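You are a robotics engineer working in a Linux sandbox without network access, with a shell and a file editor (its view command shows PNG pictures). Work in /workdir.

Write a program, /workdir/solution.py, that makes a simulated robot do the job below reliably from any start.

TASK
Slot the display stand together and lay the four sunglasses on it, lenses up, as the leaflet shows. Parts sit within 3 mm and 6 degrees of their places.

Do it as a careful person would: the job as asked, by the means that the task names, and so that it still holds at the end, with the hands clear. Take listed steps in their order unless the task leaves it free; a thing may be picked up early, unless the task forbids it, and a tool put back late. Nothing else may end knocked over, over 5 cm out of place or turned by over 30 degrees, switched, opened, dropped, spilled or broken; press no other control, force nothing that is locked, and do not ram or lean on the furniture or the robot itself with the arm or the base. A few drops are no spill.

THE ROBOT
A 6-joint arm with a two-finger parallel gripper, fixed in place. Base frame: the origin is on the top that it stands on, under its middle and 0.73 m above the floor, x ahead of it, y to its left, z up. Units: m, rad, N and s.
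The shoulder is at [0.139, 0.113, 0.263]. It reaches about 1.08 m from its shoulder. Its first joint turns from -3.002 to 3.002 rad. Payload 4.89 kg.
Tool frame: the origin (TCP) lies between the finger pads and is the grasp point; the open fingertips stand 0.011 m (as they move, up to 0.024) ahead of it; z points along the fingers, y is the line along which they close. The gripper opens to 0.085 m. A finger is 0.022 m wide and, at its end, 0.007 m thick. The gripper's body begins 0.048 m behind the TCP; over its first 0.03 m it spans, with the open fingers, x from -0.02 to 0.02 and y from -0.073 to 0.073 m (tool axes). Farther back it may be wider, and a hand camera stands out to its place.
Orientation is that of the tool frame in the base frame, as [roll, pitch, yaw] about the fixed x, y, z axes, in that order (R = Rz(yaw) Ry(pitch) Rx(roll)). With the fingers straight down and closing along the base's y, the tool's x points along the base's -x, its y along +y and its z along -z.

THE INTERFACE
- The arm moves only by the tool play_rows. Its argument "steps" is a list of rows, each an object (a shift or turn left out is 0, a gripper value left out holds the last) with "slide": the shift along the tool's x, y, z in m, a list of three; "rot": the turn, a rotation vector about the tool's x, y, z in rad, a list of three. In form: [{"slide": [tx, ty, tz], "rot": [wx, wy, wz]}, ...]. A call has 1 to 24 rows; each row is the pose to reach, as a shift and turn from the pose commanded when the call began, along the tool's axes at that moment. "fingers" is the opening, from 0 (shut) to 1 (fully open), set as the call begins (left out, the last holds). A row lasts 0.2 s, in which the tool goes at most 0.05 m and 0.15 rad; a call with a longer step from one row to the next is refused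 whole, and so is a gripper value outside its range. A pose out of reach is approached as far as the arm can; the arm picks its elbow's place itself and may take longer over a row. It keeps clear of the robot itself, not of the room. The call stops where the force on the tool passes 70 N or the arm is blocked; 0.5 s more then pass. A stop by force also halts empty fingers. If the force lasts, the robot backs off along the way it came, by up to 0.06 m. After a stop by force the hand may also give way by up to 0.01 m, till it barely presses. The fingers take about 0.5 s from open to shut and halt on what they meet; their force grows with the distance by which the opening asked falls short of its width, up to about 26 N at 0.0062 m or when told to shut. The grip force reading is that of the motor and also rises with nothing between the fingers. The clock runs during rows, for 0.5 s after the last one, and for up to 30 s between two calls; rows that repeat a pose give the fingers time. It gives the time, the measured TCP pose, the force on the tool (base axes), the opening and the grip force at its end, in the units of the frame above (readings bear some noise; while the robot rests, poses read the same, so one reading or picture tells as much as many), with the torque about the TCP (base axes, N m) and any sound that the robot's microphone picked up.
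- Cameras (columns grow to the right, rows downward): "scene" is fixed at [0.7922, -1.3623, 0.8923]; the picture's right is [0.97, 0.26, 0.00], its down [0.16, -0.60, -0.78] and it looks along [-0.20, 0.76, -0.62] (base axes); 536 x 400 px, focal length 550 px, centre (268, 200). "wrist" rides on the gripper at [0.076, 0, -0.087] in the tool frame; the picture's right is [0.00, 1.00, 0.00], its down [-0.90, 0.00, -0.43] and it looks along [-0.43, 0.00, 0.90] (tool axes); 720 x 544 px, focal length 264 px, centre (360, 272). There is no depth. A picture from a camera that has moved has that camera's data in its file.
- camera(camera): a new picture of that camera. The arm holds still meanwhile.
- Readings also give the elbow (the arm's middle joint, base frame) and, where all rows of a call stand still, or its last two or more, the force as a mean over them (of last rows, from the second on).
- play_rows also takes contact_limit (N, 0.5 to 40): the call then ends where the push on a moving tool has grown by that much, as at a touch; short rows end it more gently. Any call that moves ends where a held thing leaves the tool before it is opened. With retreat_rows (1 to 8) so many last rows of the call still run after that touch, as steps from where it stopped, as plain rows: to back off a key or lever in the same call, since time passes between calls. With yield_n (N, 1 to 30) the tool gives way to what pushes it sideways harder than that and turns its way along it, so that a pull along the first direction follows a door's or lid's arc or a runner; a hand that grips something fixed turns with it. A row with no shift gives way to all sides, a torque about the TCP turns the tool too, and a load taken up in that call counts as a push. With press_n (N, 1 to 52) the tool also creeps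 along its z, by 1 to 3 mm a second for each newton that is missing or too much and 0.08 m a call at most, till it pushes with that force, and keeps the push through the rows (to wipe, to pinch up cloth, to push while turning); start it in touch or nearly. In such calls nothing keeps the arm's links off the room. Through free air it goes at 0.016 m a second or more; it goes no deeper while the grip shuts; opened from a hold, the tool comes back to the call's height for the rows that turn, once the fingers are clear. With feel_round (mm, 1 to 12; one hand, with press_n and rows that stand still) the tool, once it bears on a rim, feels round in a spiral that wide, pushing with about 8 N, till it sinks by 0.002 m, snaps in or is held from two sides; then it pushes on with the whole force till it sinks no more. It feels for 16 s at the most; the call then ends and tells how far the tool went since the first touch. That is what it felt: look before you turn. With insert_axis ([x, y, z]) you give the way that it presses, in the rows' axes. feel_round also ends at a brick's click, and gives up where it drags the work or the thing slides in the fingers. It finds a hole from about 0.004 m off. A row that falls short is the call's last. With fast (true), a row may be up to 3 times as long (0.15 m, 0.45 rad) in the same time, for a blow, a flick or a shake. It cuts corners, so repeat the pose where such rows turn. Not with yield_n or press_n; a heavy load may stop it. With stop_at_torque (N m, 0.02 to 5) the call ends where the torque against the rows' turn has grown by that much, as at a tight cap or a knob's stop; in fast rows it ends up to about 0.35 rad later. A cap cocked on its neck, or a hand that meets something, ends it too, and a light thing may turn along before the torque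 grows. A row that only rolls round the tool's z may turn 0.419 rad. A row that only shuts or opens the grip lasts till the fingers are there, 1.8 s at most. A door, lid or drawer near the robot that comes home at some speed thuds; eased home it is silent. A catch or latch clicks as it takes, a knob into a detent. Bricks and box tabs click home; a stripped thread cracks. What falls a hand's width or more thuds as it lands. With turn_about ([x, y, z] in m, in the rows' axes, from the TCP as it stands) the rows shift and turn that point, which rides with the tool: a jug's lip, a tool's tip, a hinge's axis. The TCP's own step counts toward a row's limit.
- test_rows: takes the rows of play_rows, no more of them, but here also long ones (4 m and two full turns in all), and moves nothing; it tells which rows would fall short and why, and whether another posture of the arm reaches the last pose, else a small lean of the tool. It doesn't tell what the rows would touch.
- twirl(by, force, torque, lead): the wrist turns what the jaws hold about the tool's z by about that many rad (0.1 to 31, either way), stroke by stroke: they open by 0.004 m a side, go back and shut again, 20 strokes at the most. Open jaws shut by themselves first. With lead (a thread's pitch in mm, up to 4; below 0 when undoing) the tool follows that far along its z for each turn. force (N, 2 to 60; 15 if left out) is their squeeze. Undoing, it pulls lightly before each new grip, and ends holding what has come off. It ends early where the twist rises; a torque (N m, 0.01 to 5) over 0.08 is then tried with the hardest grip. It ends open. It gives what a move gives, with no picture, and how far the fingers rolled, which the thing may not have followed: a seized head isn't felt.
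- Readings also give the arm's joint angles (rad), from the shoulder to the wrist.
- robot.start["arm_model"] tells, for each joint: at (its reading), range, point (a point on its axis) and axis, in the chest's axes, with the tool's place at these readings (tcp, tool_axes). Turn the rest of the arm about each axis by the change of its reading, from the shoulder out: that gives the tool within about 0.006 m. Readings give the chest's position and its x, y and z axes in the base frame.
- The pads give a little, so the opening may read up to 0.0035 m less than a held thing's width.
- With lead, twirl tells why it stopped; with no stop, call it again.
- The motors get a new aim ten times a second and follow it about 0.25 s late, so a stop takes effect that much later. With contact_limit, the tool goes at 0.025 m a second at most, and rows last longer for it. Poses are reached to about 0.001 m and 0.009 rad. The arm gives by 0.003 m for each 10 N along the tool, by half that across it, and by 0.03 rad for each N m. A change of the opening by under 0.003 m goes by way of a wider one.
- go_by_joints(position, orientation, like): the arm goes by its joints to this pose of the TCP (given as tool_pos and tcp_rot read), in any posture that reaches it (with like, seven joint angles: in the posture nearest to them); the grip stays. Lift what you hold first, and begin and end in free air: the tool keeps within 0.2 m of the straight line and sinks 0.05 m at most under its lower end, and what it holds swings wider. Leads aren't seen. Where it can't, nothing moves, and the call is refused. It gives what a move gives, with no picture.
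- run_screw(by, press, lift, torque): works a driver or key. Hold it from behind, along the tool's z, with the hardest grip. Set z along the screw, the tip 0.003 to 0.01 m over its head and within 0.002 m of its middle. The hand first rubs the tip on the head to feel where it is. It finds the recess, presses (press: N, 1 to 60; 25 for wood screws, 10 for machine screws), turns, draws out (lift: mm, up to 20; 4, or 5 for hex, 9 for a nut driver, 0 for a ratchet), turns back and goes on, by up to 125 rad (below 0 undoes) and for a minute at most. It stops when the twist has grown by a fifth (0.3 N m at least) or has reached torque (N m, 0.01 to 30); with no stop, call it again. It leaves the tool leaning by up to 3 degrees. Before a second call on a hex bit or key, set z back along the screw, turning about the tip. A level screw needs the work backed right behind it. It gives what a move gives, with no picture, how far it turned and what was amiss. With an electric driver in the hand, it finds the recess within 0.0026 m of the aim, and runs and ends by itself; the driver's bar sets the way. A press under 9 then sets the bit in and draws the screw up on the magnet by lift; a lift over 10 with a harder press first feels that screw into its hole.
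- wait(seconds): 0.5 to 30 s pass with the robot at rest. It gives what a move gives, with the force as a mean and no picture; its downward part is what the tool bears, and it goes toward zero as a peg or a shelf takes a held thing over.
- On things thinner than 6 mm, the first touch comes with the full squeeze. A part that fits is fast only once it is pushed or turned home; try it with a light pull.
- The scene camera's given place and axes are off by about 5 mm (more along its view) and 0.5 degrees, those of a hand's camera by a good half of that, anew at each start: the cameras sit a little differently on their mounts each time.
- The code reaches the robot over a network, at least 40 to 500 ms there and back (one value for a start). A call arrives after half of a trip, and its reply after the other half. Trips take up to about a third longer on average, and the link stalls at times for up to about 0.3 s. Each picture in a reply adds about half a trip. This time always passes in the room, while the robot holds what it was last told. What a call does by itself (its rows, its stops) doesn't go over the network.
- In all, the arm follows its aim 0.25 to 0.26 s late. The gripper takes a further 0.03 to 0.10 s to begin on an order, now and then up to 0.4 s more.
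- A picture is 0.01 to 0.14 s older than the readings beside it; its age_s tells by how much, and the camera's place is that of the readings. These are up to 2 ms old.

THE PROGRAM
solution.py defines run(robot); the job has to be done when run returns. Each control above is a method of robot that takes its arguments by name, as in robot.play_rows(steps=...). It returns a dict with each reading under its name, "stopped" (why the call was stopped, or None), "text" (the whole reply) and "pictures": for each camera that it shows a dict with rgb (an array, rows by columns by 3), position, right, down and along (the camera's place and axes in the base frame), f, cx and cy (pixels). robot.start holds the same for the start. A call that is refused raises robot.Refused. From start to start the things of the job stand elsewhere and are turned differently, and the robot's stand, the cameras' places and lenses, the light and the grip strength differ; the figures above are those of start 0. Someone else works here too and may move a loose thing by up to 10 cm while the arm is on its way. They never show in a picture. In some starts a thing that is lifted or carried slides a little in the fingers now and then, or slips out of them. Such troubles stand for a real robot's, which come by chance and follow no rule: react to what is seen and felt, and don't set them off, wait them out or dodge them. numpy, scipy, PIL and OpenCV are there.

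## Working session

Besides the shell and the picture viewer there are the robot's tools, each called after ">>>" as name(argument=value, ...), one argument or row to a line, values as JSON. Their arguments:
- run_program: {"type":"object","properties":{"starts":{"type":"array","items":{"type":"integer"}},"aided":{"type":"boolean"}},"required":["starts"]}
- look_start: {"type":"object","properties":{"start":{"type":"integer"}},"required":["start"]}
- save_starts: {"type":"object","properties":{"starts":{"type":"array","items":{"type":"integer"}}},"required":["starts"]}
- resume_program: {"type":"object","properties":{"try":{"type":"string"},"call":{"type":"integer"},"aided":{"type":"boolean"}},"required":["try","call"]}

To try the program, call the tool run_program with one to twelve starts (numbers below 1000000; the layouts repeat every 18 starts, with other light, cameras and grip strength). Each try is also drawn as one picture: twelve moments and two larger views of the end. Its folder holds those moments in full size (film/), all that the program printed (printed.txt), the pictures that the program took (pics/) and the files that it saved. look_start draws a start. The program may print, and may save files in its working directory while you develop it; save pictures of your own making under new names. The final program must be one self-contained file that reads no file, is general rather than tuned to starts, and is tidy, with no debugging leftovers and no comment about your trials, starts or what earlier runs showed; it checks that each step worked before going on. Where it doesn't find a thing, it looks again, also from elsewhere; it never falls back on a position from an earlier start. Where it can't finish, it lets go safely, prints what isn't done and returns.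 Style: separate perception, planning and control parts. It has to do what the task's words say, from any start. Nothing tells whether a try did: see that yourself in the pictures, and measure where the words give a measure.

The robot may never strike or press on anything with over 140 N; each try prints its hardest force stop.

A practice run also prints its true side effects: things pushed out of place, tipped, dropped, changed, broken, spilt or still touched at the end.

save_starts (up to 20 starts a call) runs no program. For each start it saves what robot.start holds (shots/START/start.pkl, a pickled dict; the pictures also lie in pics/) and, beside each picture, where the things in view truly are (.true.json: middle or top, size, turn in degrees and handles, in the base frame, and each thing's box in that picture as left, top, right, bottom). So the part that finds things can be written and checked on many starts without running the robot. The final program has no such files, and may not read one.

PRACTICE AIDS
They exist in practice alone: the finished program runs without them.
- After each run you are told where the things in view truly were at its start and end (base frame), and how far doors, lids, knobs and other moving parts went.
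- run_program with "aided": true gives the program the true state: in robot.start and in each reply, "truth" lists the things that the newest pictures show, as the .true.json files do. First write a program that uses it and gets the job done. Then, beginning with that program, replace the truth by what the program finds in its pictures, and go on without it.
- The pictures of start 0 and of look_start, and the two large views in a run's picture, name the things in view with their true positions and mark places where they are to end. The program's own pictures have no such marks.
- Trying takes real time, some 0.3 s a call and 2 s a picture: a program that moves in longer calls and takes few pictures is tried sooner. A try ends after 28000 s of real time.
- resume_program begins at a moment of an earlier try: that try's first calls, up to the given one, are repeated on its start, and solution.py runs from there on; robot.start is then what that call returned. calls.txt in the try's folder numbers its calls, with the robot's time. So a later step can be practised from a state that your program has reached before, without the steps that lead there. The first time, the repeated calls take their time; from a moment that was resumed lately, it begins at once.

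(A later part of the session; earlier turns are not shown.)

```bash
cd /workdir/tmp; wc -l src/*.py; cat src/a_geometry.py src/b_perception.py
```

```text
  288 src/a_geometry.py
  325 src/b_perception.py
  172 src/c_bench.py
  141 src/d_planning.py
  306 src/e_control.py
    7 src/f_job.py
   85 src/z_dev.py
 1324 total
"""Slots the display stand together and lays the four sunglasses on it.

Lengths are millimetres, angles radians, and a pose is a 4x4 matrix. The stand's own frame has its origin on the
table under the middle of the base, x towards the lowest step, y across the steps and z up.
"""
import itertools

import cv2
import numpy as np
from scipy.interpolate import CubicSpline
from scipy.spatial.transform import Rotation

inv = np.linalg.inv


# ======================================================================================================================
# Geometry
# ======================================================================================================================

def frame(x=0.0, y=0.0, z=0.0, roll=0.0, pitch=0.0, yaw=0.0):
    pose = np.eye(4)
    pose[:3, :3] = Rotation.from_euler('xyz', [roll, pitch, yaw]).as_matrix()
    pose[:3, 3] = x, y, z
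    return pose


def motion(twist):
    """The pose given by a shift and a rotation vector, or one for each row of them."""
    twist = np.asarray(twist, float)
    pose = np.tile(np.eye(4), (*twist.shape[:-1], 1, 1))
    pose[..., :3, :3] = Rotation.from_rotvec(twist[..., 3:]).as_matrix()
    pose[..., :3, 3] = twist[..., :3]
    return pose


def twist_of(pose):
    return np.r_[pose[:3, 3], Rotation.from_matrix(pose[:3, :3]).as_rotvec()]


def carry(pose, points):
    return points @ pose[:3, :3].T + pose[:3, 3]


def heading(pose):
    return np.arctan2(pose[1, 0], pose[0, 0])


def raised(pose, height):
    return frame(z=height) @ pose


def wrapped(angle, about=0.0):
    return (angle - about + np.pi) % (2 * np.pi) - np.pi + about


def distance(a, b):
    return np.linalg.norm(a[:3, 3] - b[:3, 3])


def box(x, y, z):
    """A box as its lowest and highest corner. A single number stands for a span of that size about zero."""
    return np.array([sorted(s) if np.ndim(s) else (-s / 2, s / 2) for s in (x, y, z)], float).T


def span(middle, size):
    return middle - size / 2, middle + size / 2


def corners(block):
    return np.array(list(itertools.product(*block.T)))


def ticks(low, high, spacing, margin):
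    margin = min(margin, 0.4 * (high - low))
    return np.linspace(low + margin, high - margin, max(2, int((high - low - 2 * margin) / spacing) + 1))


class Solid:
    """Disjoint blocks with disjoint pockets cut into them."""

    def __init__(self, blocks, pockets=()):
        self.blocks = np.array(blocks)
        self.boxes = np.array([*blocks, *pockets])
        self.signs = np.r_[np.ones(len(blocks)), -np.ones(len(pockets))]
        self.bounds = np.array([self.blocks[:, 0].min(0), self.blocks[:, 1].max(0)])

    def contains(self, points):
        points = points[:, None]
        return ((points > self.boxes[:, 0]) & (points < self.boxes[:, 1])).all(2) @ self.signs > 0

    def thickness_between(self, eye, points):
        """How much material lies on the straight way from the eye to each point."""
        rays = points - eye
        bounds = (self.boxes - eye)[None] / np.where(abs(rays) < 1e-9, 1e-9, rays)[:, None, None]
        enter, leave = bounds.min(2).max(2).clip(0, 1), bounds.max(2).min(2).clip(0, 1)
        return (leave - enter).clip(0) @ self.signs * np.linalg.norm(rays, axis=1)

    def gap_to(self, points):
        """The least distance of the points from the blocks, negative inside."""
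        outside = np.maximum(self.blocks[:, 0] - points[:, None], points[:, None] - self.blocks[:, 1])
        return (np.linalg.norm(outside.clip(0), axis=2) + outside.max(2).clip(None, 0)).min()

    def edge_points(self, spacing=3.0):
        """Points on the edges as rows of (place, direction, normal of one face, normal of the other)."""
        rows, unit = [], np.eye(3)
        quadrants = list(itertools.product((-1, 1), repeat=2))
        for block, axis, (i, j) in itertools.product(self.boxes, range(3), itertools.product((0, 1), repeat=2)):
            a, b = (axis + 1) % 3, (axis + 2) % 3
            places = (ticks(*block[:, axis], spacing, 1.5)[:, None] * unit[axis]
                      + block[i, a] * unit[a] + block[j, b] * unit[b])
            filled = np.array([self.contains(places + 0.01 * (s * unit[a] + t * unit[b])) for s, t in quadrants]).T
            for place, around in zip(places, filled):
                if around.sum() == 1:
                    s, t = quadrants[around.argmax()]
                    rows.append((place, unit[axis], -s * unit[a], -t * unit[b]))
        return np.array(rows)

    def face_points(self, spacing=8.0, margin=2.5):
        """Points on the faces as rows of (place, normal)."""
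        rows = []
        for block, axis, side in itertools.product(self.blocks, range(3), (0, 1)):
            normal = np.eye(3)[axis] * (2 * side - 1)
            axes = [[block[side, k]] if k == axis else ticks(*block[:, k], spacing, margin) for k in range(3)]
            places = np.array(list(itertools.product(*axes)))
            bare = self.contains(places - 0.01 * normal) & ~self.contains(places + 0.01 * normal)
            rows += [(place, normal) for place in places[bare]]
        return np.array(rows)

    def surface(self):
        return np.vstack([self.edge_points(5.0)[:, 0], self.face_points()[:, 0]])


class Shape:
    """What a thing looks like: its bodies as (solid, place) pairs, its edges, and patches of known colour."""

    def __init__(self, bodies, edges, patches):
        self.bodies, self.edges, self.patches = bodies, edges, patches

    @classmethod
    def plain(cls, solid, colour):
        return cls([(solid, np.eye(4))], solid.edge_points(), {colour: solid.face_points()})

    @classmethod
    def join(cls, shapes):
        colours = {colour for shape in shapes for colour in shape.patches}
        return cls([body for shape in shapes for body in shape.bodies], np.vstack([shape.edges for shape in shapes]),
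                   {c: np.vstack([shape.patches[c] for shape in shapes if c in shape.patches]) for c in colours})

    def bodies_at(self, pose):
        return [(solid, pose @ place) for solid, place in self.bodies]

    def at(self, pose):
        def moved(rows):
            rows = rows @ pose[:3, :3].T
            rows[:, 0] += pose[:3, 3]
            return rows

        return Shape(self.bodies_at(pose), moved(self.edges),
                     {colour: moved(rows) for colour, rows in self.patches.items()})


# ======================================================================================================================
# The kit
# ======================================================================================================================

STEPS = range(4)
STEP_DEPTH, STEP_RISE, LOWEST_STEP = 63.0, 22.0, 38.0
BASE_TOP, POCKET_FLOOR = 18.0, 4.0
CHEEK_X, CHEEK_Y, POST_X, POST_Y = 9.8, 50.0, -133.3, 72.0
NOTCH_X, TAB_X = 120.5, 91.4


def step_top(step):
    return LOWEST_STEP + STEP_RISE * step


def base_shape():
    depth = POCKET_FLOOR, BASE_TOP
    grooves = [box(span(CHEEK_X, 257.4), span(side * CHEEK_Y, 6.8), depth) for side in (-1, 1)]
    holes = [box(span(POST_X, 14.8), span(side * POST_Y, 14.8), depth) for side in (-1, 1)]
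    return Shape.plain(Solid([box(296, 180, (0, BASE_TOP))], grooves + holes), 'walnut')


def cheek_shape():
    blocks, notches = [], []
    for step in STEPS:
        back, top = STEP_DEPTH * step, step_top(step) - 57
        blocks.append(box((127.8 - back, -128 if step == 3 else 127.8 - back - STEP_DEPTH), 6, (-53, top)))
        blocks.append(box(span(TAB_X - back, 16), 6, (top, top + 6)))
        notches.append(box(span(NOTCH_X - back, 6.8), 6, (top - 7, top)))
    return Shape.plain(Solid(blocks, notches), 'birch')


def sign_shape():
    """The sign, as long as its rounded corners make it look from above."""
    solid = Solid([box(188.4, 4, 100)], [box(span(side * POST_Y, 14.8), 4, (-50, -41)) for side in (-1, 1)])
    faces = solid.face_points()
    beside_mirror = (abs(faces[:, 0, 0]) > 66) | (faces[:, 0, 2] > 46)
    return Shape([(solid, np.eye(4))], solid.edge_points(), {'teal': faces[beside_mirror]})


def glasses_shape(colour):
    """Folded sunglasses at rest on the plane z = 0, lenses up: x along the frame, y from the brow to the nose."""
    lens = np.array([(11, -5), (11.5, 3.2), (15.4, 11.3), (24.8, 15.3), (38.6, 15.6), (51.8, 11.9), (56.8, 0.9),
                     (56.5, -7.5), (52.3, -11.2), (42, -12.6), (28, -12.5), (15.6, -11.3)])
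    rim = np.array([(7, -6.1), (8.9, 3.9), (13.7, 13.2), (24.4, 17.5), (38.9, 17.8), (53.2, 13.7), (59.4, 1.5),
                    (60.5, -8.9), (54.2, -16.3), (42.3, -18.3), (27.7, -18.3), (13.4, -16.2)])

    def both_sides(outline, at):
        x, y = CubicSpline(np.arange(13), np.vstack([outline, outline[:1]]), bc_type='periodic')(at).T
        return np.vstack([np.c_[side * x, y, 7.9 - 2.5 * (x / 50) ** 2] for side in (-1, 1)])

    def facing_up(*columns):
        return np.stack([*columns, np.tile((0.0, 0.0, 1.0), (len(columns[0]), 1))], 1)

    around, brow = np.arange(0, 12, 0.25), np.arange(8.25, 11, 0.25)
    places, ahead = (np.vstack([both_sides(lens, around + d), both_sides(rim, brow + d)]) for d in (0, 0.01))
    tangents = (ahead - places) / np.linalg.norm(ahead - places, axis=1, keepdims=True)
    band = both_sides((lens + rim) / 2, np.r_[around[::3], brow]) + (0, 0, 1)
    glass = both_sides(0.7 * lens + 0.3 * lens.mean(0), around[::4])
    solid = Solid([box(137, (-18, -6), (-11, 4)), box(118, (-6, 17.5), (-9, 4))])
    shape = Shape([(solid, np.eye(4))], facing_up(places, tangents, facing_up(places)[:, 1]),
                  {colour: facing_up(band), 'black': facing_up(glass)})
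    return shape.at(frame(z=13, pitch=-0.075))


def rail_shape():
    notches = [box(span(side * CHEEK_Y, 6.8), 6, (-14, -7)) for side in (-1, 1)]
    return Shape.plain(Solid([box(156, 6, 28)], notches), 'teal')


def board_shape():
    slots = [box(span(side * CHEEK_Y, 7), 17, 6) for side in (-1, 1)]
    return Shape.plain(Solid([box(156, 50, 6)], slots), 'birch')


def post_shape():
    return Shape.plain(Solid([box(14, 14, 145)], [box(4.8, 14, (54.5, 72.5))]), 'walnut')


class Kind:
    """A sort of part.

    It waits with its origin at rest_height, is held across a width along the y axis of the grip frame, and sinks by
    joint_depth when it is slotted in. A reversible part looks the same after half a turn about its z axis.
    """

    def __init__(self, name, shape, rest_height=0.0, grip=None, width=0.0, joint_depth=0.0,
                 reversible=False, in_holder=False):
        self.name, self.shape, self.rest_height = name, shape, rest_height
        self.grip, self.width, self.joint_depth = grip, width, joint_depth
        self.reversible, self.in_holder = reversible, in_holder
        self.points = np.vstack([carry(place, solid.surface()) for solid, place in shape.bodies])


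BASE = Kind('base', base_shape())
CHEEK = Kind('cheek', cheek_shape(), 57, frame(-26, 0, 32), 6, 14, in_holder=True)
RAIL = Kind('rail', rail_shape(), 18, frame(z=27), 6, 14, reversible=True, in_holder=True)
BOARD = Kind('board', board_shape(), 15, frame(76, 0, 15.5), 50, 16, reversible=True)
POST = Kind('post', post_shape(), 74.5, frame(z=62, yaw=-np.pi / 2), 14, 14, reversible=True, in_holder=True)
SIGN = Kind('sign', sign_shape(), 54, frame(z=42), 4, 27, reversible=True, in_holder=True)
GLASSES = [Kind(f'{colour} sunglasses', glasses_shape(colour), 0, frame(33, -0.3, 20.5), 35, 10)
           for colour in ('white', 'green', 'purple', 'yellow')]


class Seat:
    """Where a part belongs in the stand's frame, and the seats of the two parts that it is slotted onto."""

    def __init__(self, name, kind, place, supports=()):
        self.name, self.kind, self.place, self.supports = name, kind, place, supports


def leaflet_seats():
    """All seats, in the order of the leaflet."""
    def across(x, step, height):
        return frame(CHEEK_X + x - STEP_DEPTH * step, 0, step_top(step) + height, yaw=-np.pi / 2)

    sides = ('first', 1), ('second', -1)
    cheeks = [Seat(f'{name} cheek', CHEEK, frame(CHEEK_X, side * CHEEK_Y, 57)) for name, side in sides]
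    rails = [Seat(f'rail of step {step + 1}', RAIL, across(NOTCH_X, step, 0), cheeks) for step in STEPS]
    boards = [Seat(f'board of step {step + 1}', BOARD, across(TAB_X, step, 3), cheeks) for step in STEPS]
    posts = [Seat(f'{name} post', POST, frame(POST_X, side * POST_Y, 76.5)) for name, side in sides]
    sign = Seat('sign', SIGN, frame(POST_X, 0, 172, yaw=-np.pi / 2), posts)
    glasses = [Seat(kind.name, kind, across(TAB_X, step, 6)) for step, kind in enumerate(GLASSES)]
    return [*cheeks, *rails, *boards, *posts, sign, *glasses]


SEATS = leaflet_seats()


# ======================================================================================================================
# Perception
# ======================================================================================================================

NOMINAL_MOUNT = np.array([[0, -0.9028, -0.43, 76.4], [1, 0, 0, 0], [0, -0.43, 0.9028, -87.8], [0, 0, 0, 1]])

# Ranges of log(red / green), log(blue / green) and log brightness, all relative to the grey table.
COLOURS = {
    'walnut': ((0.15, 0.38), (-0.33, -0.04), (-1.1, 0.0)),
    'birch': ((-0.06, 0.2), (-0.45, -0.12), (-0.4, 1.2)),
    'teal': ((-1.1, -0.22), (-0.1, 0.12), (-1.3, 0.5)),
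    'black': ((-0.12, 0.1), (-0.06, 0.22), (-3.0, -0.7)),
    'white': ((-0.06, 0.06), (-0.06, 0.06), (0.25, 1.5)),
    'green': ((-1.2, -0.3), (-0.7, -0.2), (-0.6, 0.6)),
    'purple': ((0.1, 0.6), (0.3, 1.1), (-0.6, 0.7)),
    'yellow': ((0.08, 0.36), (-2.0, -0.62), (-0.5, 1.2)),
}


def finger_reach(opening):
    """How far the fingertips stand ahead of the tool's origin."""
    return np.sqrt(57.5 ** 2 - (opening / 2 - 5.7) ** 2) - 33.0


def hand_solid(opening):
    tip, half = finger_reach(opening), opening / 2
    blocks = [box(40, 2 * max(67, half + 32), (tip - 102, tip - 66)), box(76, 90, (tip - 220, tip - 102)),
              box((38, 100), 50, (-130, -70))]
    for side in (-1, 1):
        for width, inner, outer, low, high in ((22, 0, 7.5, 0, 13), (22, 0, 12.5, 13, 28), (24, 0, 13.5, 28, 37),
                                               (32, 0, 24, 37, 44), (34, 0, 32, 44, 54), (38, 0, 38, 54, 66)):
            blocks.append(box(width, (side * (half + inner), side * (half + outer)), (tip - high, tip - low)))
    return Solid(blocks)


class Camera:
    """What is learnt about the wrist camera on the job: how it sits on its mount, and its colour cast."""

    def __init__(self):
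        self.correction = np.eye(4)
        self.cast = np.zeros(2)


class View:
    """One wrist picture, with the maps that shapes are matched against."""

    def __init__(self, picture, opening, camera):
        self.camera = camera
        self.focal = picture['f']
        self.centre = np.array([picture['cx'], picture['cy']]) - 0.5
        self.reported = np.eye(4)
        axes = np.array([picture[name] for name in ('right', 'down', 'along')]).T
        self.reported[:3, :3] = Rotation.from_matrix(axes).as_matrix()
        self.reported[:3, 3] = 1000 * np.array(picture['position'])
        self.tool = self.reported @ inv(NOMINAL_MOUNT)
        self.hand = hand_solid(opening)
        self.image = np.asarray(picture['rgb'], np.float32)
        logs = np.log(cv2.GaussianBlur(self.image, (0, 0), 0.8) + 16)
        self.chroma = logs[..., ::2] - logs[..., 1:2]
        self.brightness = logs.max(2) - np.median(logs[:len(logs) // 2].max(2))
        self._trace_edges(logs)
        self._maps = {}

    def _trace_edges(self, logs):
        slope_x, slope_y = (cv2.Sobel(logs, cv2.CV_32F, *order) / 8 for order in ((1, 0), (0, 1)))
        noise = np.median(np.hypot(slope_x, slope_y).max(2))
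        threshold = 1000 * max(0.02, 3.5 * noise)
        edges = cv2.Canny((1000 * slope_x).astype(np.int16), (1000 * slope_y).astype(np.int16), 0.6 * threshold,
                          threshold, L2gradient=True)
        self.edge_distance, nearest = cv2.distanceTransformWithLabels(255 - edges, cv2.DIST_L2, 5,
                                                                      labelType=cv2.DIST_LABEL_PIXEL)
        doubled = ((slope_x + 1j * slope_y) ** 2).sum(2)[edges > 0]
        self.edge_angle = np.r_[0, doubled / abs(doubled)].astype(np.complex64)[nearest]

    @property
    def pose(self):
        return self.reported @ self.camera.correction

    def pixels(self, seen):
        """The pixels of points given in the camera's frame."""
        return seen[..., :2] / np.maximum(seen[..., 2:], 1.0) * self.focal + self.centre

    def project(self, points):
        return self.pixels(carry(inv(self.pose), points))

    def free_area(self):
        """Where the picture shows neither its own border nor the hand."""
        if 'free' not in self._maps:
            free = np.zeros(self.image.shape[:2], np.uint8)
            free[4:-4, 4:-4] = 1
            for block in self.hand.blocks:
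                seen = carry(inv(self.pose) @ self.tool, corners(block))
                if seen[:, 2].min() > 5:
                    cv2.fillConvexPoly(free, cv2.convexHull(self.pixels(seen).astype(np.int32)), 0)
            self._maps['free'] = cv2.erode(free, np.ones((3, 3), np.uint8)) > 0
        return self._maps['free']

    def index(self, pixels):
        rows, columns = self.image.shape[:2]
        whole = (pixels + 0.5).astype(np.int32)
        return whole[..., 1].clip(0, rows - 1), whole[..., 0].clip(0, columns - 1)

    def visible(self, points, bodies):
        """Which points show in the picture, given the (solid, pose) pairs that may hide them."""
        shown = self.free_area()[self.index(self.project(points))]
        for solid, pose in bodies:
            local = inv(pose)
            shown[shown] = solid.thickness_between(carry(local, self.pose[:3, 3]), carry(local, points[shown])) < 0.3
        return shown

    def colour_match(self, colour, slack=0):
        """For each pixel, how well one within so many pixels of it fits a named colour, from 0 to 1."""
        if (colour, slack) not in self._maps:
            if slack:
                match = cv2.dilate(self.colour_match(colour), np.ones((2 * slack + 1,) * 2, np.uint8))
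            else:
                features = np.dstack([self.chroma - self.camera.cast, self.brightness])
                low, high = np.array(COLOURS[colour]).T
                excess = np.maximum(low - features, features - high).clip(0) / (0.05, 0.05, 0.15)
                match = np.exp(-0.5 * (excess ** 2).sum(2)).astype(np.float32)
            self._maps[colour, slack] = match
        return self._maps[colour, slack]

    def nearest_edges(self, pixels, normals, reach):
        """Searches along the normals; gives the offset of the best colour step and its strength."""
        offsets = np.arange(-reach - 1, reach + 1.01, 0.25)
        profile = 0
        for aside in (-1, 0, 1):
            line = (pixels + aside * normals[:, ::-1] * (1, -1))[:, None] + normals[:, None] * offsets[:, None]
            profile = profile + cv2.remap(self.image, line.astype(np.float32), None, cv2.INTER_CUBIC) / 3
        slope = np.linalg.norm(profile[:, 4:] - profile[:, :-4], axis=2)
        before, at, after, offsets = slope[:, :-2], slope[:, 1:-1], slope[:, 2:], offsets[3:-3]
        peaks = np.where((at >= before) & (at > after), at, 0)
        best = np.arange(len(pixels)), (np.sqrt(peaks) * np.exp(-0.5 * (offsets / reach) ** 2)).argmax(1)
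        fraction = 0.5 * (before - after)[best] / np.minimum((before - 2 * at + after)[best], -1e-6)
        return offsets[best[1]] + 0.25 * fraction.clip(-1, 1), peaks[best]


def learn_colour_cast(view, area):
    """The commonest tint within an area of the grey table is the camera's cast."""
    (x0, y0), (x1, y1) = area
    points = np.array(list(itertools.product(np.arange(x0, x1, 5), np.arange(y0, y1, 5), [0])))
    tints = view.chroma[view.index(view.project(points[view.visible(points, [])]))]
    crowd = (np.linalg.norm(tints[::20, None] - tints, axis=2) < 0.04).sum(1)
    view.camera.cast = tints[np.linalg.norm(tints - tints[::20][crowd.argmax()], axis=1) < 0.06].mean(0)


class EdgeMatches:
    """The visible edge points of a posed shape, each paired with an edge in one picture."""

    def __init__(self, view, shape, pose, others, reach):
        self.view = view
        bodies = shape.bodies_at(pose) + list(others)
        points, tangents = shape.edges[:, 0], shape.edges[:, 1]
        shown = view.visible(carry(pose, points), bodies)
        pixels = view.project(carry(pose, points))
        along = view.project(carry(pose, points + 0.1 * tangents)) - pixels
        length = np.linalg.norm(along, axis=1)
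        shown &= length > 0.015
        direction = abs(tangents[shown]).argmax(1)
        shares = np.bincount(direction)[direction] ** -0.5
        self.visible, self.all_shares = shown.sum(), shares.sum()
        points, pixels = points[shown], pixels[shown]
        normals = along[shown, ::-1] * (1, -1) / length[shown, None]
        offsets, strength = view.nearest_edges(pixels, normals, reach) if shown.any() else np.zeros((2, 0))
        found = strength > 5
        self.points, self.normals, self.shares = points[found], normals[found], shares[found]
        self.targets = (pixels + normals * offsets[:, None])[found]
        self.crispness = (strength[found] / 25).clip(0, 1)
        self.weights = self.crispness * (length[shown][found] * 10).clip(0, 1)

    def residuals(self, pose):
        """Pixel errors, and their derivatives by a twist of the body and by one of the camera."""
        relative = inv(self.view.pose) @ pose
        seen = carry(relative, self.points)
        errors = ((self.view.pixels(seen) - self.targets) * self.normals).sum(1)
        depth = seen[:, 2:]
        pull = np.c_[self.normals, -(self.normals * seen[:, :2]).sum(1, keepdims=True) / depth]
        pull *= self.view.focal / depth
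        local = pull @ relative[:3, :3]
        return errors, np.c_[local, np.cross(self.points, local)], -np.c_[pull, np.cross(seen, pull)]


class Fit:
    """A measured pose, with the shares of its edges that are found, that are crisp, and of patches that match."""

    def __init__(self, pose, support, crispness, tint, visible):
        self.pose, self.support, self.tint, self.visible = pose, support, tint, visible
        self.outline = (support + crispness) / 2
        self.score = self.outline * tint if visible >= 25 else 0.0


def tint_share(shape, pose, views, others):
    """The share of the visible patches that have the right colour, for the colour that does worst."""
    placed, shares = shape.at(pose), []
    for colour, rows in placed.patches.items():
        matches = []
        for view in views:
            sight = view.pose[:3, 3] - rows[:, 0]
            points = rows[(sight * rows[:, 1]).sum(1) > 0.25 * np.linalg.norm(sight, axis=1), 0]
            points = points[view.visible(points, placed.bodies + list(others))]
            matches += list(view.colour_match(colour)[view.index(view.project(points))])
        shares.append((sum(matches) + 0.5) / (len(matches) + 1))
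    return min(shares)


def refine(shape, guess, views, freedom, others=(), reaches=(3, 2, 1.5), calibrate=False):
    """Fits a shape to the edges in the views.

    The freedom tells how far the pose may be expected to lie from the guess along and about each of its axes.
    With calibrate, the way the camera sits on its mount is fitted too.
    """
    pose, camera = guess, views[0].camera
    mount_freedom = np.repeat((5.0, 0.01), 3) if calibrate else np.zeros(6)
    prior = 1 / np.maximum(np.r_[freedom, mount_freedom], 1e-7) ** 2
    for reach in reaches:
        matches = [EdgeMatches(view, shape, pose, others, reach) for view in views]
        weights = np.concatenate([match.weights for match in matches])
        for _ in range(5):
            errors, by_body, by_camera = map(np.concatenate, zip(*(match.residuals(pose) for match in matches)))
            jacobian = np.c_[by_body, by_camera]
            weighted = jacobian.T * weights / (1 + (errors / (0.3 * reach)) ** 2)
            offset = np.r_[twist_of(inv(guess) @ pose), twist_of(camera.correction) * calibrate]
            step = -np.linalg.solve(weighted @ jacobian + np.diag(prior), weighted @ errors + prior * offset)
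            pose = pose @ motion(step[:6])
            camera.correction = camera.correction @ motion(step[6:] * calibrate)
    shares = np.concatenate([match.shares for match in matches]) * (abs(errors) < 1)
    shares /= max(sum(match.all_shares for match in matches), 1)
    return Fit(pose, shares.sum(), shares @ np.concatenate([match.crispness for match in matches]),
               tint_share(shape, pose, views, others), sum(match.visible for match in matches))


def refine_lengthwise(shape, guess, views, freedom, others):
    """Fits a shape of which little shows where it lies along x, as when a plate is seen edge-on."""
    fits = [refine(shape, guess @ frame(x), views, freedom, others, (4, 2, 1.5)) for x in np.arange(-18, 19, 1.5)]
    return max(fits, key=lambda fit: fit.score - 0.04 * np.log1p(distance(fit.pose, guess) / 1.5))


def thinned(rows, count):
    return rows[np.random.default_rng(0).permutation(len(rows))[:count]].astype(np.float32)


def seen_from(view, poses, rows):
    """Rows of a point and some directions, in the camera's frame, for each of many poses."""
    relative = (inv(view.pose) @ poses).astype(np.float32)
    turned = [rows[:, k] @ relative[:, :3, :3].transpose(0, 2, 1) for k in range(rows.shape[1])]
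    turned[0] += relative[:, None, :3, 3]
    return turned


def facing(points, normals):
    return (points * normals).sum(2) < 0


def colour_scores(shape, poses, views, tolerance):
    """For each pose, about what share of the patches fall on their colour."""
    scores = np.ones(len(poses))
    for colour, rows in shape.patches.items():
        upward = rows[:, 1] @ poses[0, 2, :3]
        rows = np.vstack([thinned(rows[upward > 0.5], 14), thinned(rows[abs(upward) <= 0.5], 14)])
        total, count = 0.0, 2.0
        for view in views:
            points, normals = seen_from(view, poses, rows)
            index = view.index(view.pixels(points))
            shown = view.free_area()[index] & facing(points, normals)
            slack = int(0.5 * tolerance * view.focal / max(np.median(points[:, 0, 2]), 80) + 0.5)
            total, count = total + (view.colour_match(colour, slack)[index] * shown).sum(1), count + shown.sum(1)
        scores = np.minimum(scores, total / count)
    return scores


def edge_scores(shape, poses, views, tolerance):
    """For each pose, about what share of the edges fall near an edge that runs their way."""
    direction = abs(shape.edges[:, 1]).argmax(1)
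    rows = np.vstack([thinned(shape.edges[direction == k], 40) for k in range(3)])
    total, count = 0.0, 20.0
    for view in views:
        points, tangents, *normals = seen_from(view, poses, rows)
        index = view.index(view.pixels(points))
        shown = view.free_area()[index] & (facing(points, normals[0]) | facing(points, normals[1]))
        along = tangents[..., :2] * points[..., 2:] - points[..., :2] * tangents[..., 2:]
        across = (along[..., 1] - 1j * along[..., 0]) ** 2
        aligned = (view.edge_angle[index] * across.conj()).real / (abs(across) + 1e-6)
        slack = 0.7 + 0.5 * tolerance * view.focal / np.maximum(points[..., 2], 40)
        near = np.exp(-0.5 * (view.edge_distance[index] / slack) ** 2)
        total, count = total + (near * aligned.clip(0) ** 2 * shown).sum(1), count + shown.sum(1)
    return total / count


def best_poses(shape, guess, views, extent, tolerance, count):
    """The best distinct poses on a grid about the guess, whose cells move the shape by about the tolerance."""
    points = shape.edges[:, 0]
    levers = [np.linalg.norm(np.delete(points, axis, 1), axis=1).max() for axis in range(3)]
    cell = tolerance / np.r_[1, 1, 1, np.multiply(levers, 0.7)]
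    axes = [np.linspace(-size, size, 2 * int(np.ceil(size / step)) + 1) for size, step in zip(extent, cell)]
    twists = np.stack(np.meshgrid(*axes), -1).reshape(-1, 6)

    def scored(function, twists):
        chunks = np.array_split(twists, len(twists) // 4000 + 1)
        return np.concatenate([function(shape, guess @ motion(chunk), views, tolerance) for chunk in chunks])

    scores = scored(colour_scores, twists)
    keep = np.argsort(-scores)[:np.clip((scores > 0.4).sum(), 2000, 30000)]
    twists, scores = twists[keep], np.sqrt(scores[keep]) * scored(edge_scores, twists[keep])
    found = []
    while len(found) < count and scores.max() > 0:
        best = twists[scores.argmax()]
        found.append(guess @ motion(best))
        scores[(abs(twists - best) < 2.5 * cell).all(1)] = 0
    return found, cell * (np.array(extent) > 0)


def search(shape, guess, views, extent, others=(), count=2, freedom=None):
    """Fits of a shape within an extent along and about the axes of a guess, the best first."""
    extent = np.array(extent, float)
    tolerance = np.clip(extent[:3].max() / 6, 1.2, 7)
    poses, cell = best_poses(shape, guess, views, extent, tolerance, count)
    fits = []
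    for pose in poses:
        if tolerance > 2:
            pose, = best_poses(shape, pose, views, 1.2 * cell, tolerance / 3.5, 1)[0] or [pose]
        fits.append(refine(shape, pose, views, extent if freedom is None else freedom, others))
    return sorted(fits, key=lambda fit: -fit.score)
```

```bash
cd /workdir/tmp; cat src/c_bench.py src/d_planning.py
```

```text
WORK_AREA = frame(400, -370), (260, 470)
HOLDER = Solid([box(4000, 4000, (0, 19))]), np.eye(4)
CERTAIN, PLAUSIBLE = 0.55, 0.35


class Setback(Exception):
    """A step did not go as planned."""


class Item:
    def __init__(self, kind, pose):
        self.kind, self.pose = kind, pose

    @property
    def bodies(self):
        return self.kind.shape.bodies_at(self.pose)

    @property
    def points(self):
        return carry(self.pose, self.kind.points)


class Bench:
    """Where everything is, as last seen."""

    def __init__(self):
        self.base = None
        self.fitted = {}
        self.loose = []

    def items(self):
        return [self.base, *self.fitted.values(), *self.loose]

    def bodies(self, but=None):
        return [body for item in self.items() if item is not but for body in item.bodies]

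    def spot_base(self, view):
        learn_colour_cast(view, ((200, -750), (550, -50)))
        fits = search(BASE.shape, frame(400, -400), [view], (220, 300, 0, 0, 0, np.pi), count=6)
        if not fits or fits[0].score < 0.15:
            raise Setback('the base is not in view')
        self.base = Item(BASE, fits[0].pose)

    def calibrate(self, turned, others):
        """Fits the base and the camera's mount together, from views with the tool turned different ways and others."""
        camera, views = turned[0].camera, turned + others
        camera.correction = np.eye(4)
        seen = [search(BASE.shape, self.base.pose, [view], (25, 25, 0, 0, 0, 0.03), count=3) for view in turned]
        if not all(seen):
            raise Setback('the base is not in view')
        equations = np.vstack([np.c_[np.eye(2), -view.tool[:2, :2]] for view in turned])
        middle_and_shift = np.linalg.lstsq(equations, np.concatenate([fits[0].pose[:2, 3] for fits in seen]), None)[0]
        results = []
        for turn in (0, np.pi):
            camera.correction = inv(NOMINAL_MOUNT) @ frame(*middle_and_shift[2:]) @ NOMINAL_MOUNT
            fit = refine(BASE.shape, frame(*middle_and_shift[:2], yaw=heading(self.base.pose) + turn), views,
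                         (10, 10, 0, 0, 0, 0.05), reaches=(10, 7, 4, 2.5, 1.5, 1.5), calibrate=True)
            results.append((fit, camera.correction))
        fit, camera.correction = max(results, key=lambda result: result[0].support)
        self.base.pose = fit.pose
        if any(refine(BASE.shape, fit.pose, [view], np.zeros(6), reaches=(1.5,)).support < 0.85 for view in turned):
            raise Setback('the views of the base disagree')

    def spot_loose(self, kind, views, anyhow=False):
        """Looks all over the work area for the parts of a kind that are still to be fitted.

        They normally lie lengthwise; with anyhow, they may be turned any way.
        """
        wanted = sum(seat.kind is kind and seat not in self.fitted for seat in SEATS)
        middle, extent = WORK_AREA
        turn = 0.45 if not anyhow else np.pi / 2 if kind.reversible else np.pi
        taken = [item for item in self.fitted.values() if item.kind is kind]
        found = []
        for fit in search(kind.shape, raised(middle, kind.rest_height), views, (*extent, 0, 0, 0, turn),
                          [HOLDER] * kind.in_holder, count=2 * wanted + 3):
            if fit.score > 0.25 and all(not overlap(kind, fit.pose, other.pose) for other in taken + found):
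                found.append(Item(kind, fit.pose))
        self.loose = [item for item in self.loose if item.kind is not kind] + found[:wanted]

    def locate(self, item, views):
        """Measures a loose part near its last place; tells whether it is there."""
        extent = 20, 24, 0, 0, 0, np.pi / 2 if item.kind is POST else 0.2
        others = [body for other in self.items() if other.kind is not item.kind for body in other.bodies]
        others += [HOLDER] * item.kind.in_holder
        fits = search(item.kind.shape, item.pose, views, extent, others, 4, (5, 5, 0.3, 0.02, 0.002, 0.05))
        if not fits or fits[0].score < PLAUSIBLE or fits[0].outline < CERTAIN:
            return False
        item.pose = fits[0].pose
        return True

    def find_stand(self, views):
        """Looks for the stand within a hand's length of its last place."""
        shape = self.stand_shape()
        fits = [refine(shape, self.base.pose, views, (3, 3, 0, 0, 0, 0.02))]
        if fits[0].support < 0.75:
            fits += search(shape, self.base.pose, views, (130, 130, 0, 0, 0, 0.6), count=4)
        fit = max(fits, key=lambda fit: fit.support)
        if fit.support < CERTAIN:
            raise Setback('the stand is not in view')
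        self.shift_stand(fit.pose)

    def stand_shape(self):
        return Shape.join([item.kind.shape.at(inv(self.base.pose) @ item.pose)
                           for item in (self.base, *self.fitted.values())])

    def follow_stand(self, views, others=()):
        """Measures the stand, which may have slid on the table."""
        others = [body for item in self.loose for body in item.bodies] + list(others)
        fit = refine(self.stand_shape(), self.base.pose, views, (3, 3, 0, 0, 0, 0.02), others, (5, 3, 2, 1.5))
        if fit.support < CERTAIN:
            raise Setback('the stand is not where it was')
        self.shift_stand(fit.pose)

    def shift_stand(self, pose):
        shift = pose @ inv(self.base.pose)
        for item in (self.base, *self.fitted.values()):
            item.pose = shift @ item.pose

    def follow_supports(self, seat, views, others=()):
        """Measures the parts that a seat lies on, which have some play in their slots."""
        for item in [self.fitted[support] for support in seat.supports] or [self.base]:
            freedom = {BASE: (0.5, 0.5, 0, 0, 0, 0.002), CHEEK: (0.7, 0.5, 0, 0.01, 0, 0.002),
                       POST: (0.7, 0.7, 0, 0.01, 0.01, 0.02)}[item.kind]
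            fit = refine(item.kind.shape, item.pose, views, freedom, self.bodies(but=item) + list(others))
            if fit.score > PLAUSIBLE:
                item.pose = fit.pose

    def target(self, seat):
        """The pose in which a part fits the stand as it now is."""
        if not seat.supports:
            return self.base.pose @ seat.place
        x, _, z = seat.place[:3, 3]
        first, second = (carry(self.fitted[support].pose @ inv(support.place), np.array([x, support.place[1, 3], z]))
                         for support in seat.supports)
        return frame(*(first + second)[:2] / 2, z, yaw=np.arctan2(*(second - first)[1::-1]))

    def upright_target(self, seat):
        """The target, shifted along the part to where its supports do not lean."""
        target = self.target(seat)
        return target @ frame((inv(target) @ self.base.pose @ seat.place)[0, 3])

    def measure_held(self, kind, hold, view):
        """The pose of a held part in the tool's frame. A larger change has to fit clearly better to be believed."""
        shape, guess, others = kind.shape.at(inv(kind.grip)), view.tool @ hold @ kind.grip, self.bodies()
        fit = refine_lengthwise(shape, guess, [view], (1, 0.3, 0.3, 0.005, 0.002, 0.005), others)
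        slid = search(shape, guess, [view], (8, 0, 8, 0, 0.15, 0), others, 2, (3, 0.3, 3, 0.005, 0.05, 0.005))
        if slid and slid[0].outline > fit.outline + 0.12:
            fit = slid[0]
        return inv(view.tool) @ fit.pose @ inv(kind.grip)

    def measure_placed(self, seat, views):
        """Measures a part that has been let go at or above its seat; tells whether it sits in it."""
        item, home = self.fitted[seat], self.target(seat)
        shape, others, freedom = item.kind.shape, self.bodies(but=item), (3, 3, 5, 0.03, 0.05, 0.03)
        seated = refine(shape, home, views, (1.5, 1.5, 0, 0.01, 0.01 * (item.kind is POST), 0.02), others, (4, 2, 1.5))
        fits = [refine(shape, guess, views, freedom, others) for guess in (home, item.pose)]
        fits += search(shape, raised(home, 6), views, (10, 6, 8, 0, 0.08, 0), others, 2, freedom)
        fit = max(fits, key=lambda fit: fit.score)
        errors = carry(fit.pose, item.kind.points) - carry(home, item.kind.points)
        if fit.score > seated.score + 0.05 and (errors[:, 2].max() > 2.5 or distance(fit.pose, home) > 4):
            item.pose = fit.pose
            return False
        item.pose = seated.pose
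        return seated.score > PLAUSIBLE


def overlap(kind, pose, other):
    """Whether two parts of a kind would be in each other's way."""
    low, high = kind.points.min(0), kind.points.max(0)
    return (abs((inv(pose) @ other)[:3, 3]) < 0.8 * (high - low) + 10).all()


# ======================================================================================================================
# Planning
# ======================================================================================================================

DOWN = frame(pitch=np.pi)
WRIST_MIDDLE = -0.8
BOARD_OVERHANG = 18.0


def looking_down(x, y, z, yaw=0.0):
    return frame(x, y, z, yaw=yaw) @ DOWN


def along_fingers(tool, length):
    return tool @ frame(z=length)


def straight(start, end, top=45.0, first=8.0, last=8.0):
    """Poses from start to end, one for each row, in steps that grow from first to top and shrink to last.

    The tool turns about the vertical the way that keeps the wrist within its range.
    """
    yaw_from, yaw_to = (wrapped(heading(pose @ DOWN), WRIST_MIDDLE) for pose in (start, end))
    tilt_from, tilt_to = frame(yaw=-yaw_from) @ start, frame(yaw=-yaw_to) @ end
    tilt = twist_of(inv(tilt_from) @ tilt_to) * (0, 0, 0, 1, 1, 1)
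    length = max(distance(start, end), 330 * (abs(yaw_to - yaw_from) + np.linalg.norm(tilt)), 1e-3)
    marks = [0.0]
    while marks[-1] < length:
        marks.append(marks[-1] + min(top, first + 0.7 * marks[-1], last + 0.4 * (length - marks[-1])))
    poses = []
    for share in np.array(marks[1:]) / marks[-1]:
        pose = frame(yaw=yaw_from + share * (yaw_to - yaw_from)) @ tilt_from @ motion(share * tilt)
        pose[:3, 3] = start[:3, 3] + share * (end - start)[:3, 3]
        poses.append(pose)
    return poses


def at_height(pose, height):
    return raised(pose, height - pose[2, 3])


def turned_for_wrist(item):
    """A part's pose, or for a reversible part the opposite one if that suits the wrist better."""
    awkward = abs(wrapped(heading(item.pose @ item.kind.grip) - WRIST_MIDDLE)) > np.pi / 2
    return item.pose @ frame(yaw=np.pi * (awkward and item.kind.reversible))


def safe_height(bench, start, end, outline, margin=15):
    """The lowest height at which the tool gets from start to end with an outline of points clear of everything."""
    cell, corner, size = 5, np.array([-300, -1200]), 300

    def cells(points):
        return tuple(((points[:, :2] - corner) / cell).astype(int).clip(0, size - 1).T)

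    heights = np.full((size, size), 20, np.float32)
    points = np.vstack([item.points for item in bench.items()])
    np.maximum.at(heights, cells(points), points[:, 2])
    heights = cv2.dilate(heights, np.ones((2 * margin // cell + 1,) * 2, np.uint8))
    swept = np.vstack([carry(at_height(pose, 0), outline) for pose in straight(start, end, 10, 10, 10)])
    return (heights[cells(swept)] - swept[:, 2]).max() + margin


def hand_gap(bench, tool, opening, but=None, approach=60):
    """How close the hand comes to anything on its way along the fingers to a pose."""
    points = carry(inv(tool), np.vstack([item.points for item in bench.items() if item is not but]))
    points = points[(abs(points[:, :2]) < 125).all(1) & (points[:, 2] < 45)]
    hand = hand_solid(opening)
    return min(hand.gap_to(points + (0, 0, back)) for back in range(0, approach + 1, 15)) if len(points) else 20.0


class Grasp:
    """The tool's pose in a part's frame, and the opening with which the fingers go round it and let it go."""

    def __init__(self, tool, opening, release):
        self.tool, self.opening, self.release = tool, opening, release


def grasps(bench, item, seat):
    """Ways to hold a part, the best first. Those that lean along it serve where the arm cannot come straight down."""
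    kind = item.kind
    grips = [kind.grip @ frame(pitch=pitch) for pitch in (0, 0.12, -0.12, 0.24, -0.24, 0.36, -0.36)]
    if kind not in GLASSES:
        return [Grasp(grip @ DOWN, kind.width + 14, kind.width + 10) for grip in grips]

    def across_lens(grip, lean):
        beyond_rim = 5.5 + kind.width / 2 * np.sin(lean)
        tool = grip @ frame(roll=-lean) @ frame(z=finger_reach(kind.width) - beyond_rim) @ DOWN
        return Grasp(tool, kind.width + 10, kind.width + 4)

    def room(grasp):
        return min(hand_gap(bench, item.pose @ grasp.tool, grasp.opening, item) - 1.5,
                   hand_gap(bench, bench.target(seat) @ grasp.tool, grasp.release, item), 1.5)

    return sorted((across_lens(grip, lean) for grip in grips[:5] for lean in np.arange(0, 0.45, 0.06)),
                  key=lambda grasp: -room(grasp))


def nearer_the_robot(pose, way):
    return frame(*-way * pose[:2, 3] / np.linalg.norm(pose[:2, 3])) @ pose


def viewpoint(bench, item):
    """A pose from which to look at a loose part. Upright plates are seen from the side that faces the stand."""
    grip = item.pose @ item.kind.grip
    aside = 55 * np.sign((inv(grip) @ bench.base.pose)[1, 3]) * (item.kind in (CHEEK, RAIL, SIGN))
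    tool = looking_down(*carry(grip, np.array([0, aside, 70])), heading(grip))
    return nearer_the_robot(tool, min(0, np.linalg.norm(tool[:2, 3]) - (320 if tool[2, 3] > 150 else 360)))


def next_probe(misses, axes):
    """The offset along the free axes at which a part is most likely to go in, given those at which it did not."""
    grid = np.array(list(itertools.product(np.linspace(-3, 3, 41), repeat=2))) * axes
    odds = np.exp(-0.5 * (grid ** 2).sum(1))
    for miss in misses:
        odds *= 1 - 0.8 * np.exp(-(((grid - miss * axes) / 0.5) ** 4).sum(1))
    return grid[odds.argmax()]


def foot_of(kind):
    """The point of a part that is aimed at its seat."""
    low = kind.points.min(0)
    return np.array([low[0] if kind is CHEEK else 0, 0, low[2]])


def above_seat(kind, target, gap):
    """A part's pose before it goes into its seat. One end leads, so that it finds one slot after the other."""
    lead = {CHEEK: 0.03, RAIL: 0.03, SIGN: 0.022}.get(kind, 0.0)
    foot = frame(*foot_of(kind))
    return raised(target, kind.joint_depth + gap) @ foot @ frame(pitch=-lead) @ inv(foot)


def inspection_pose(bench, seat):
    """A pose from which the camera sees a fitted part aslant, so that its height shows."""
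    x, y, z = seat.place[:3, 3]
    if seat.kind is CHEEK:
        return bench.base.pose @ looking_down(20, 1.9 * y, 140)
    if seat.kind is POST:
        return bench.base.pose @ looking_down(x + 60, -60, 215, -np.pi / 2)
    return bench.base.pose @ looking_down(x + 60, -45, z + 75, -np.pi / 2)
```

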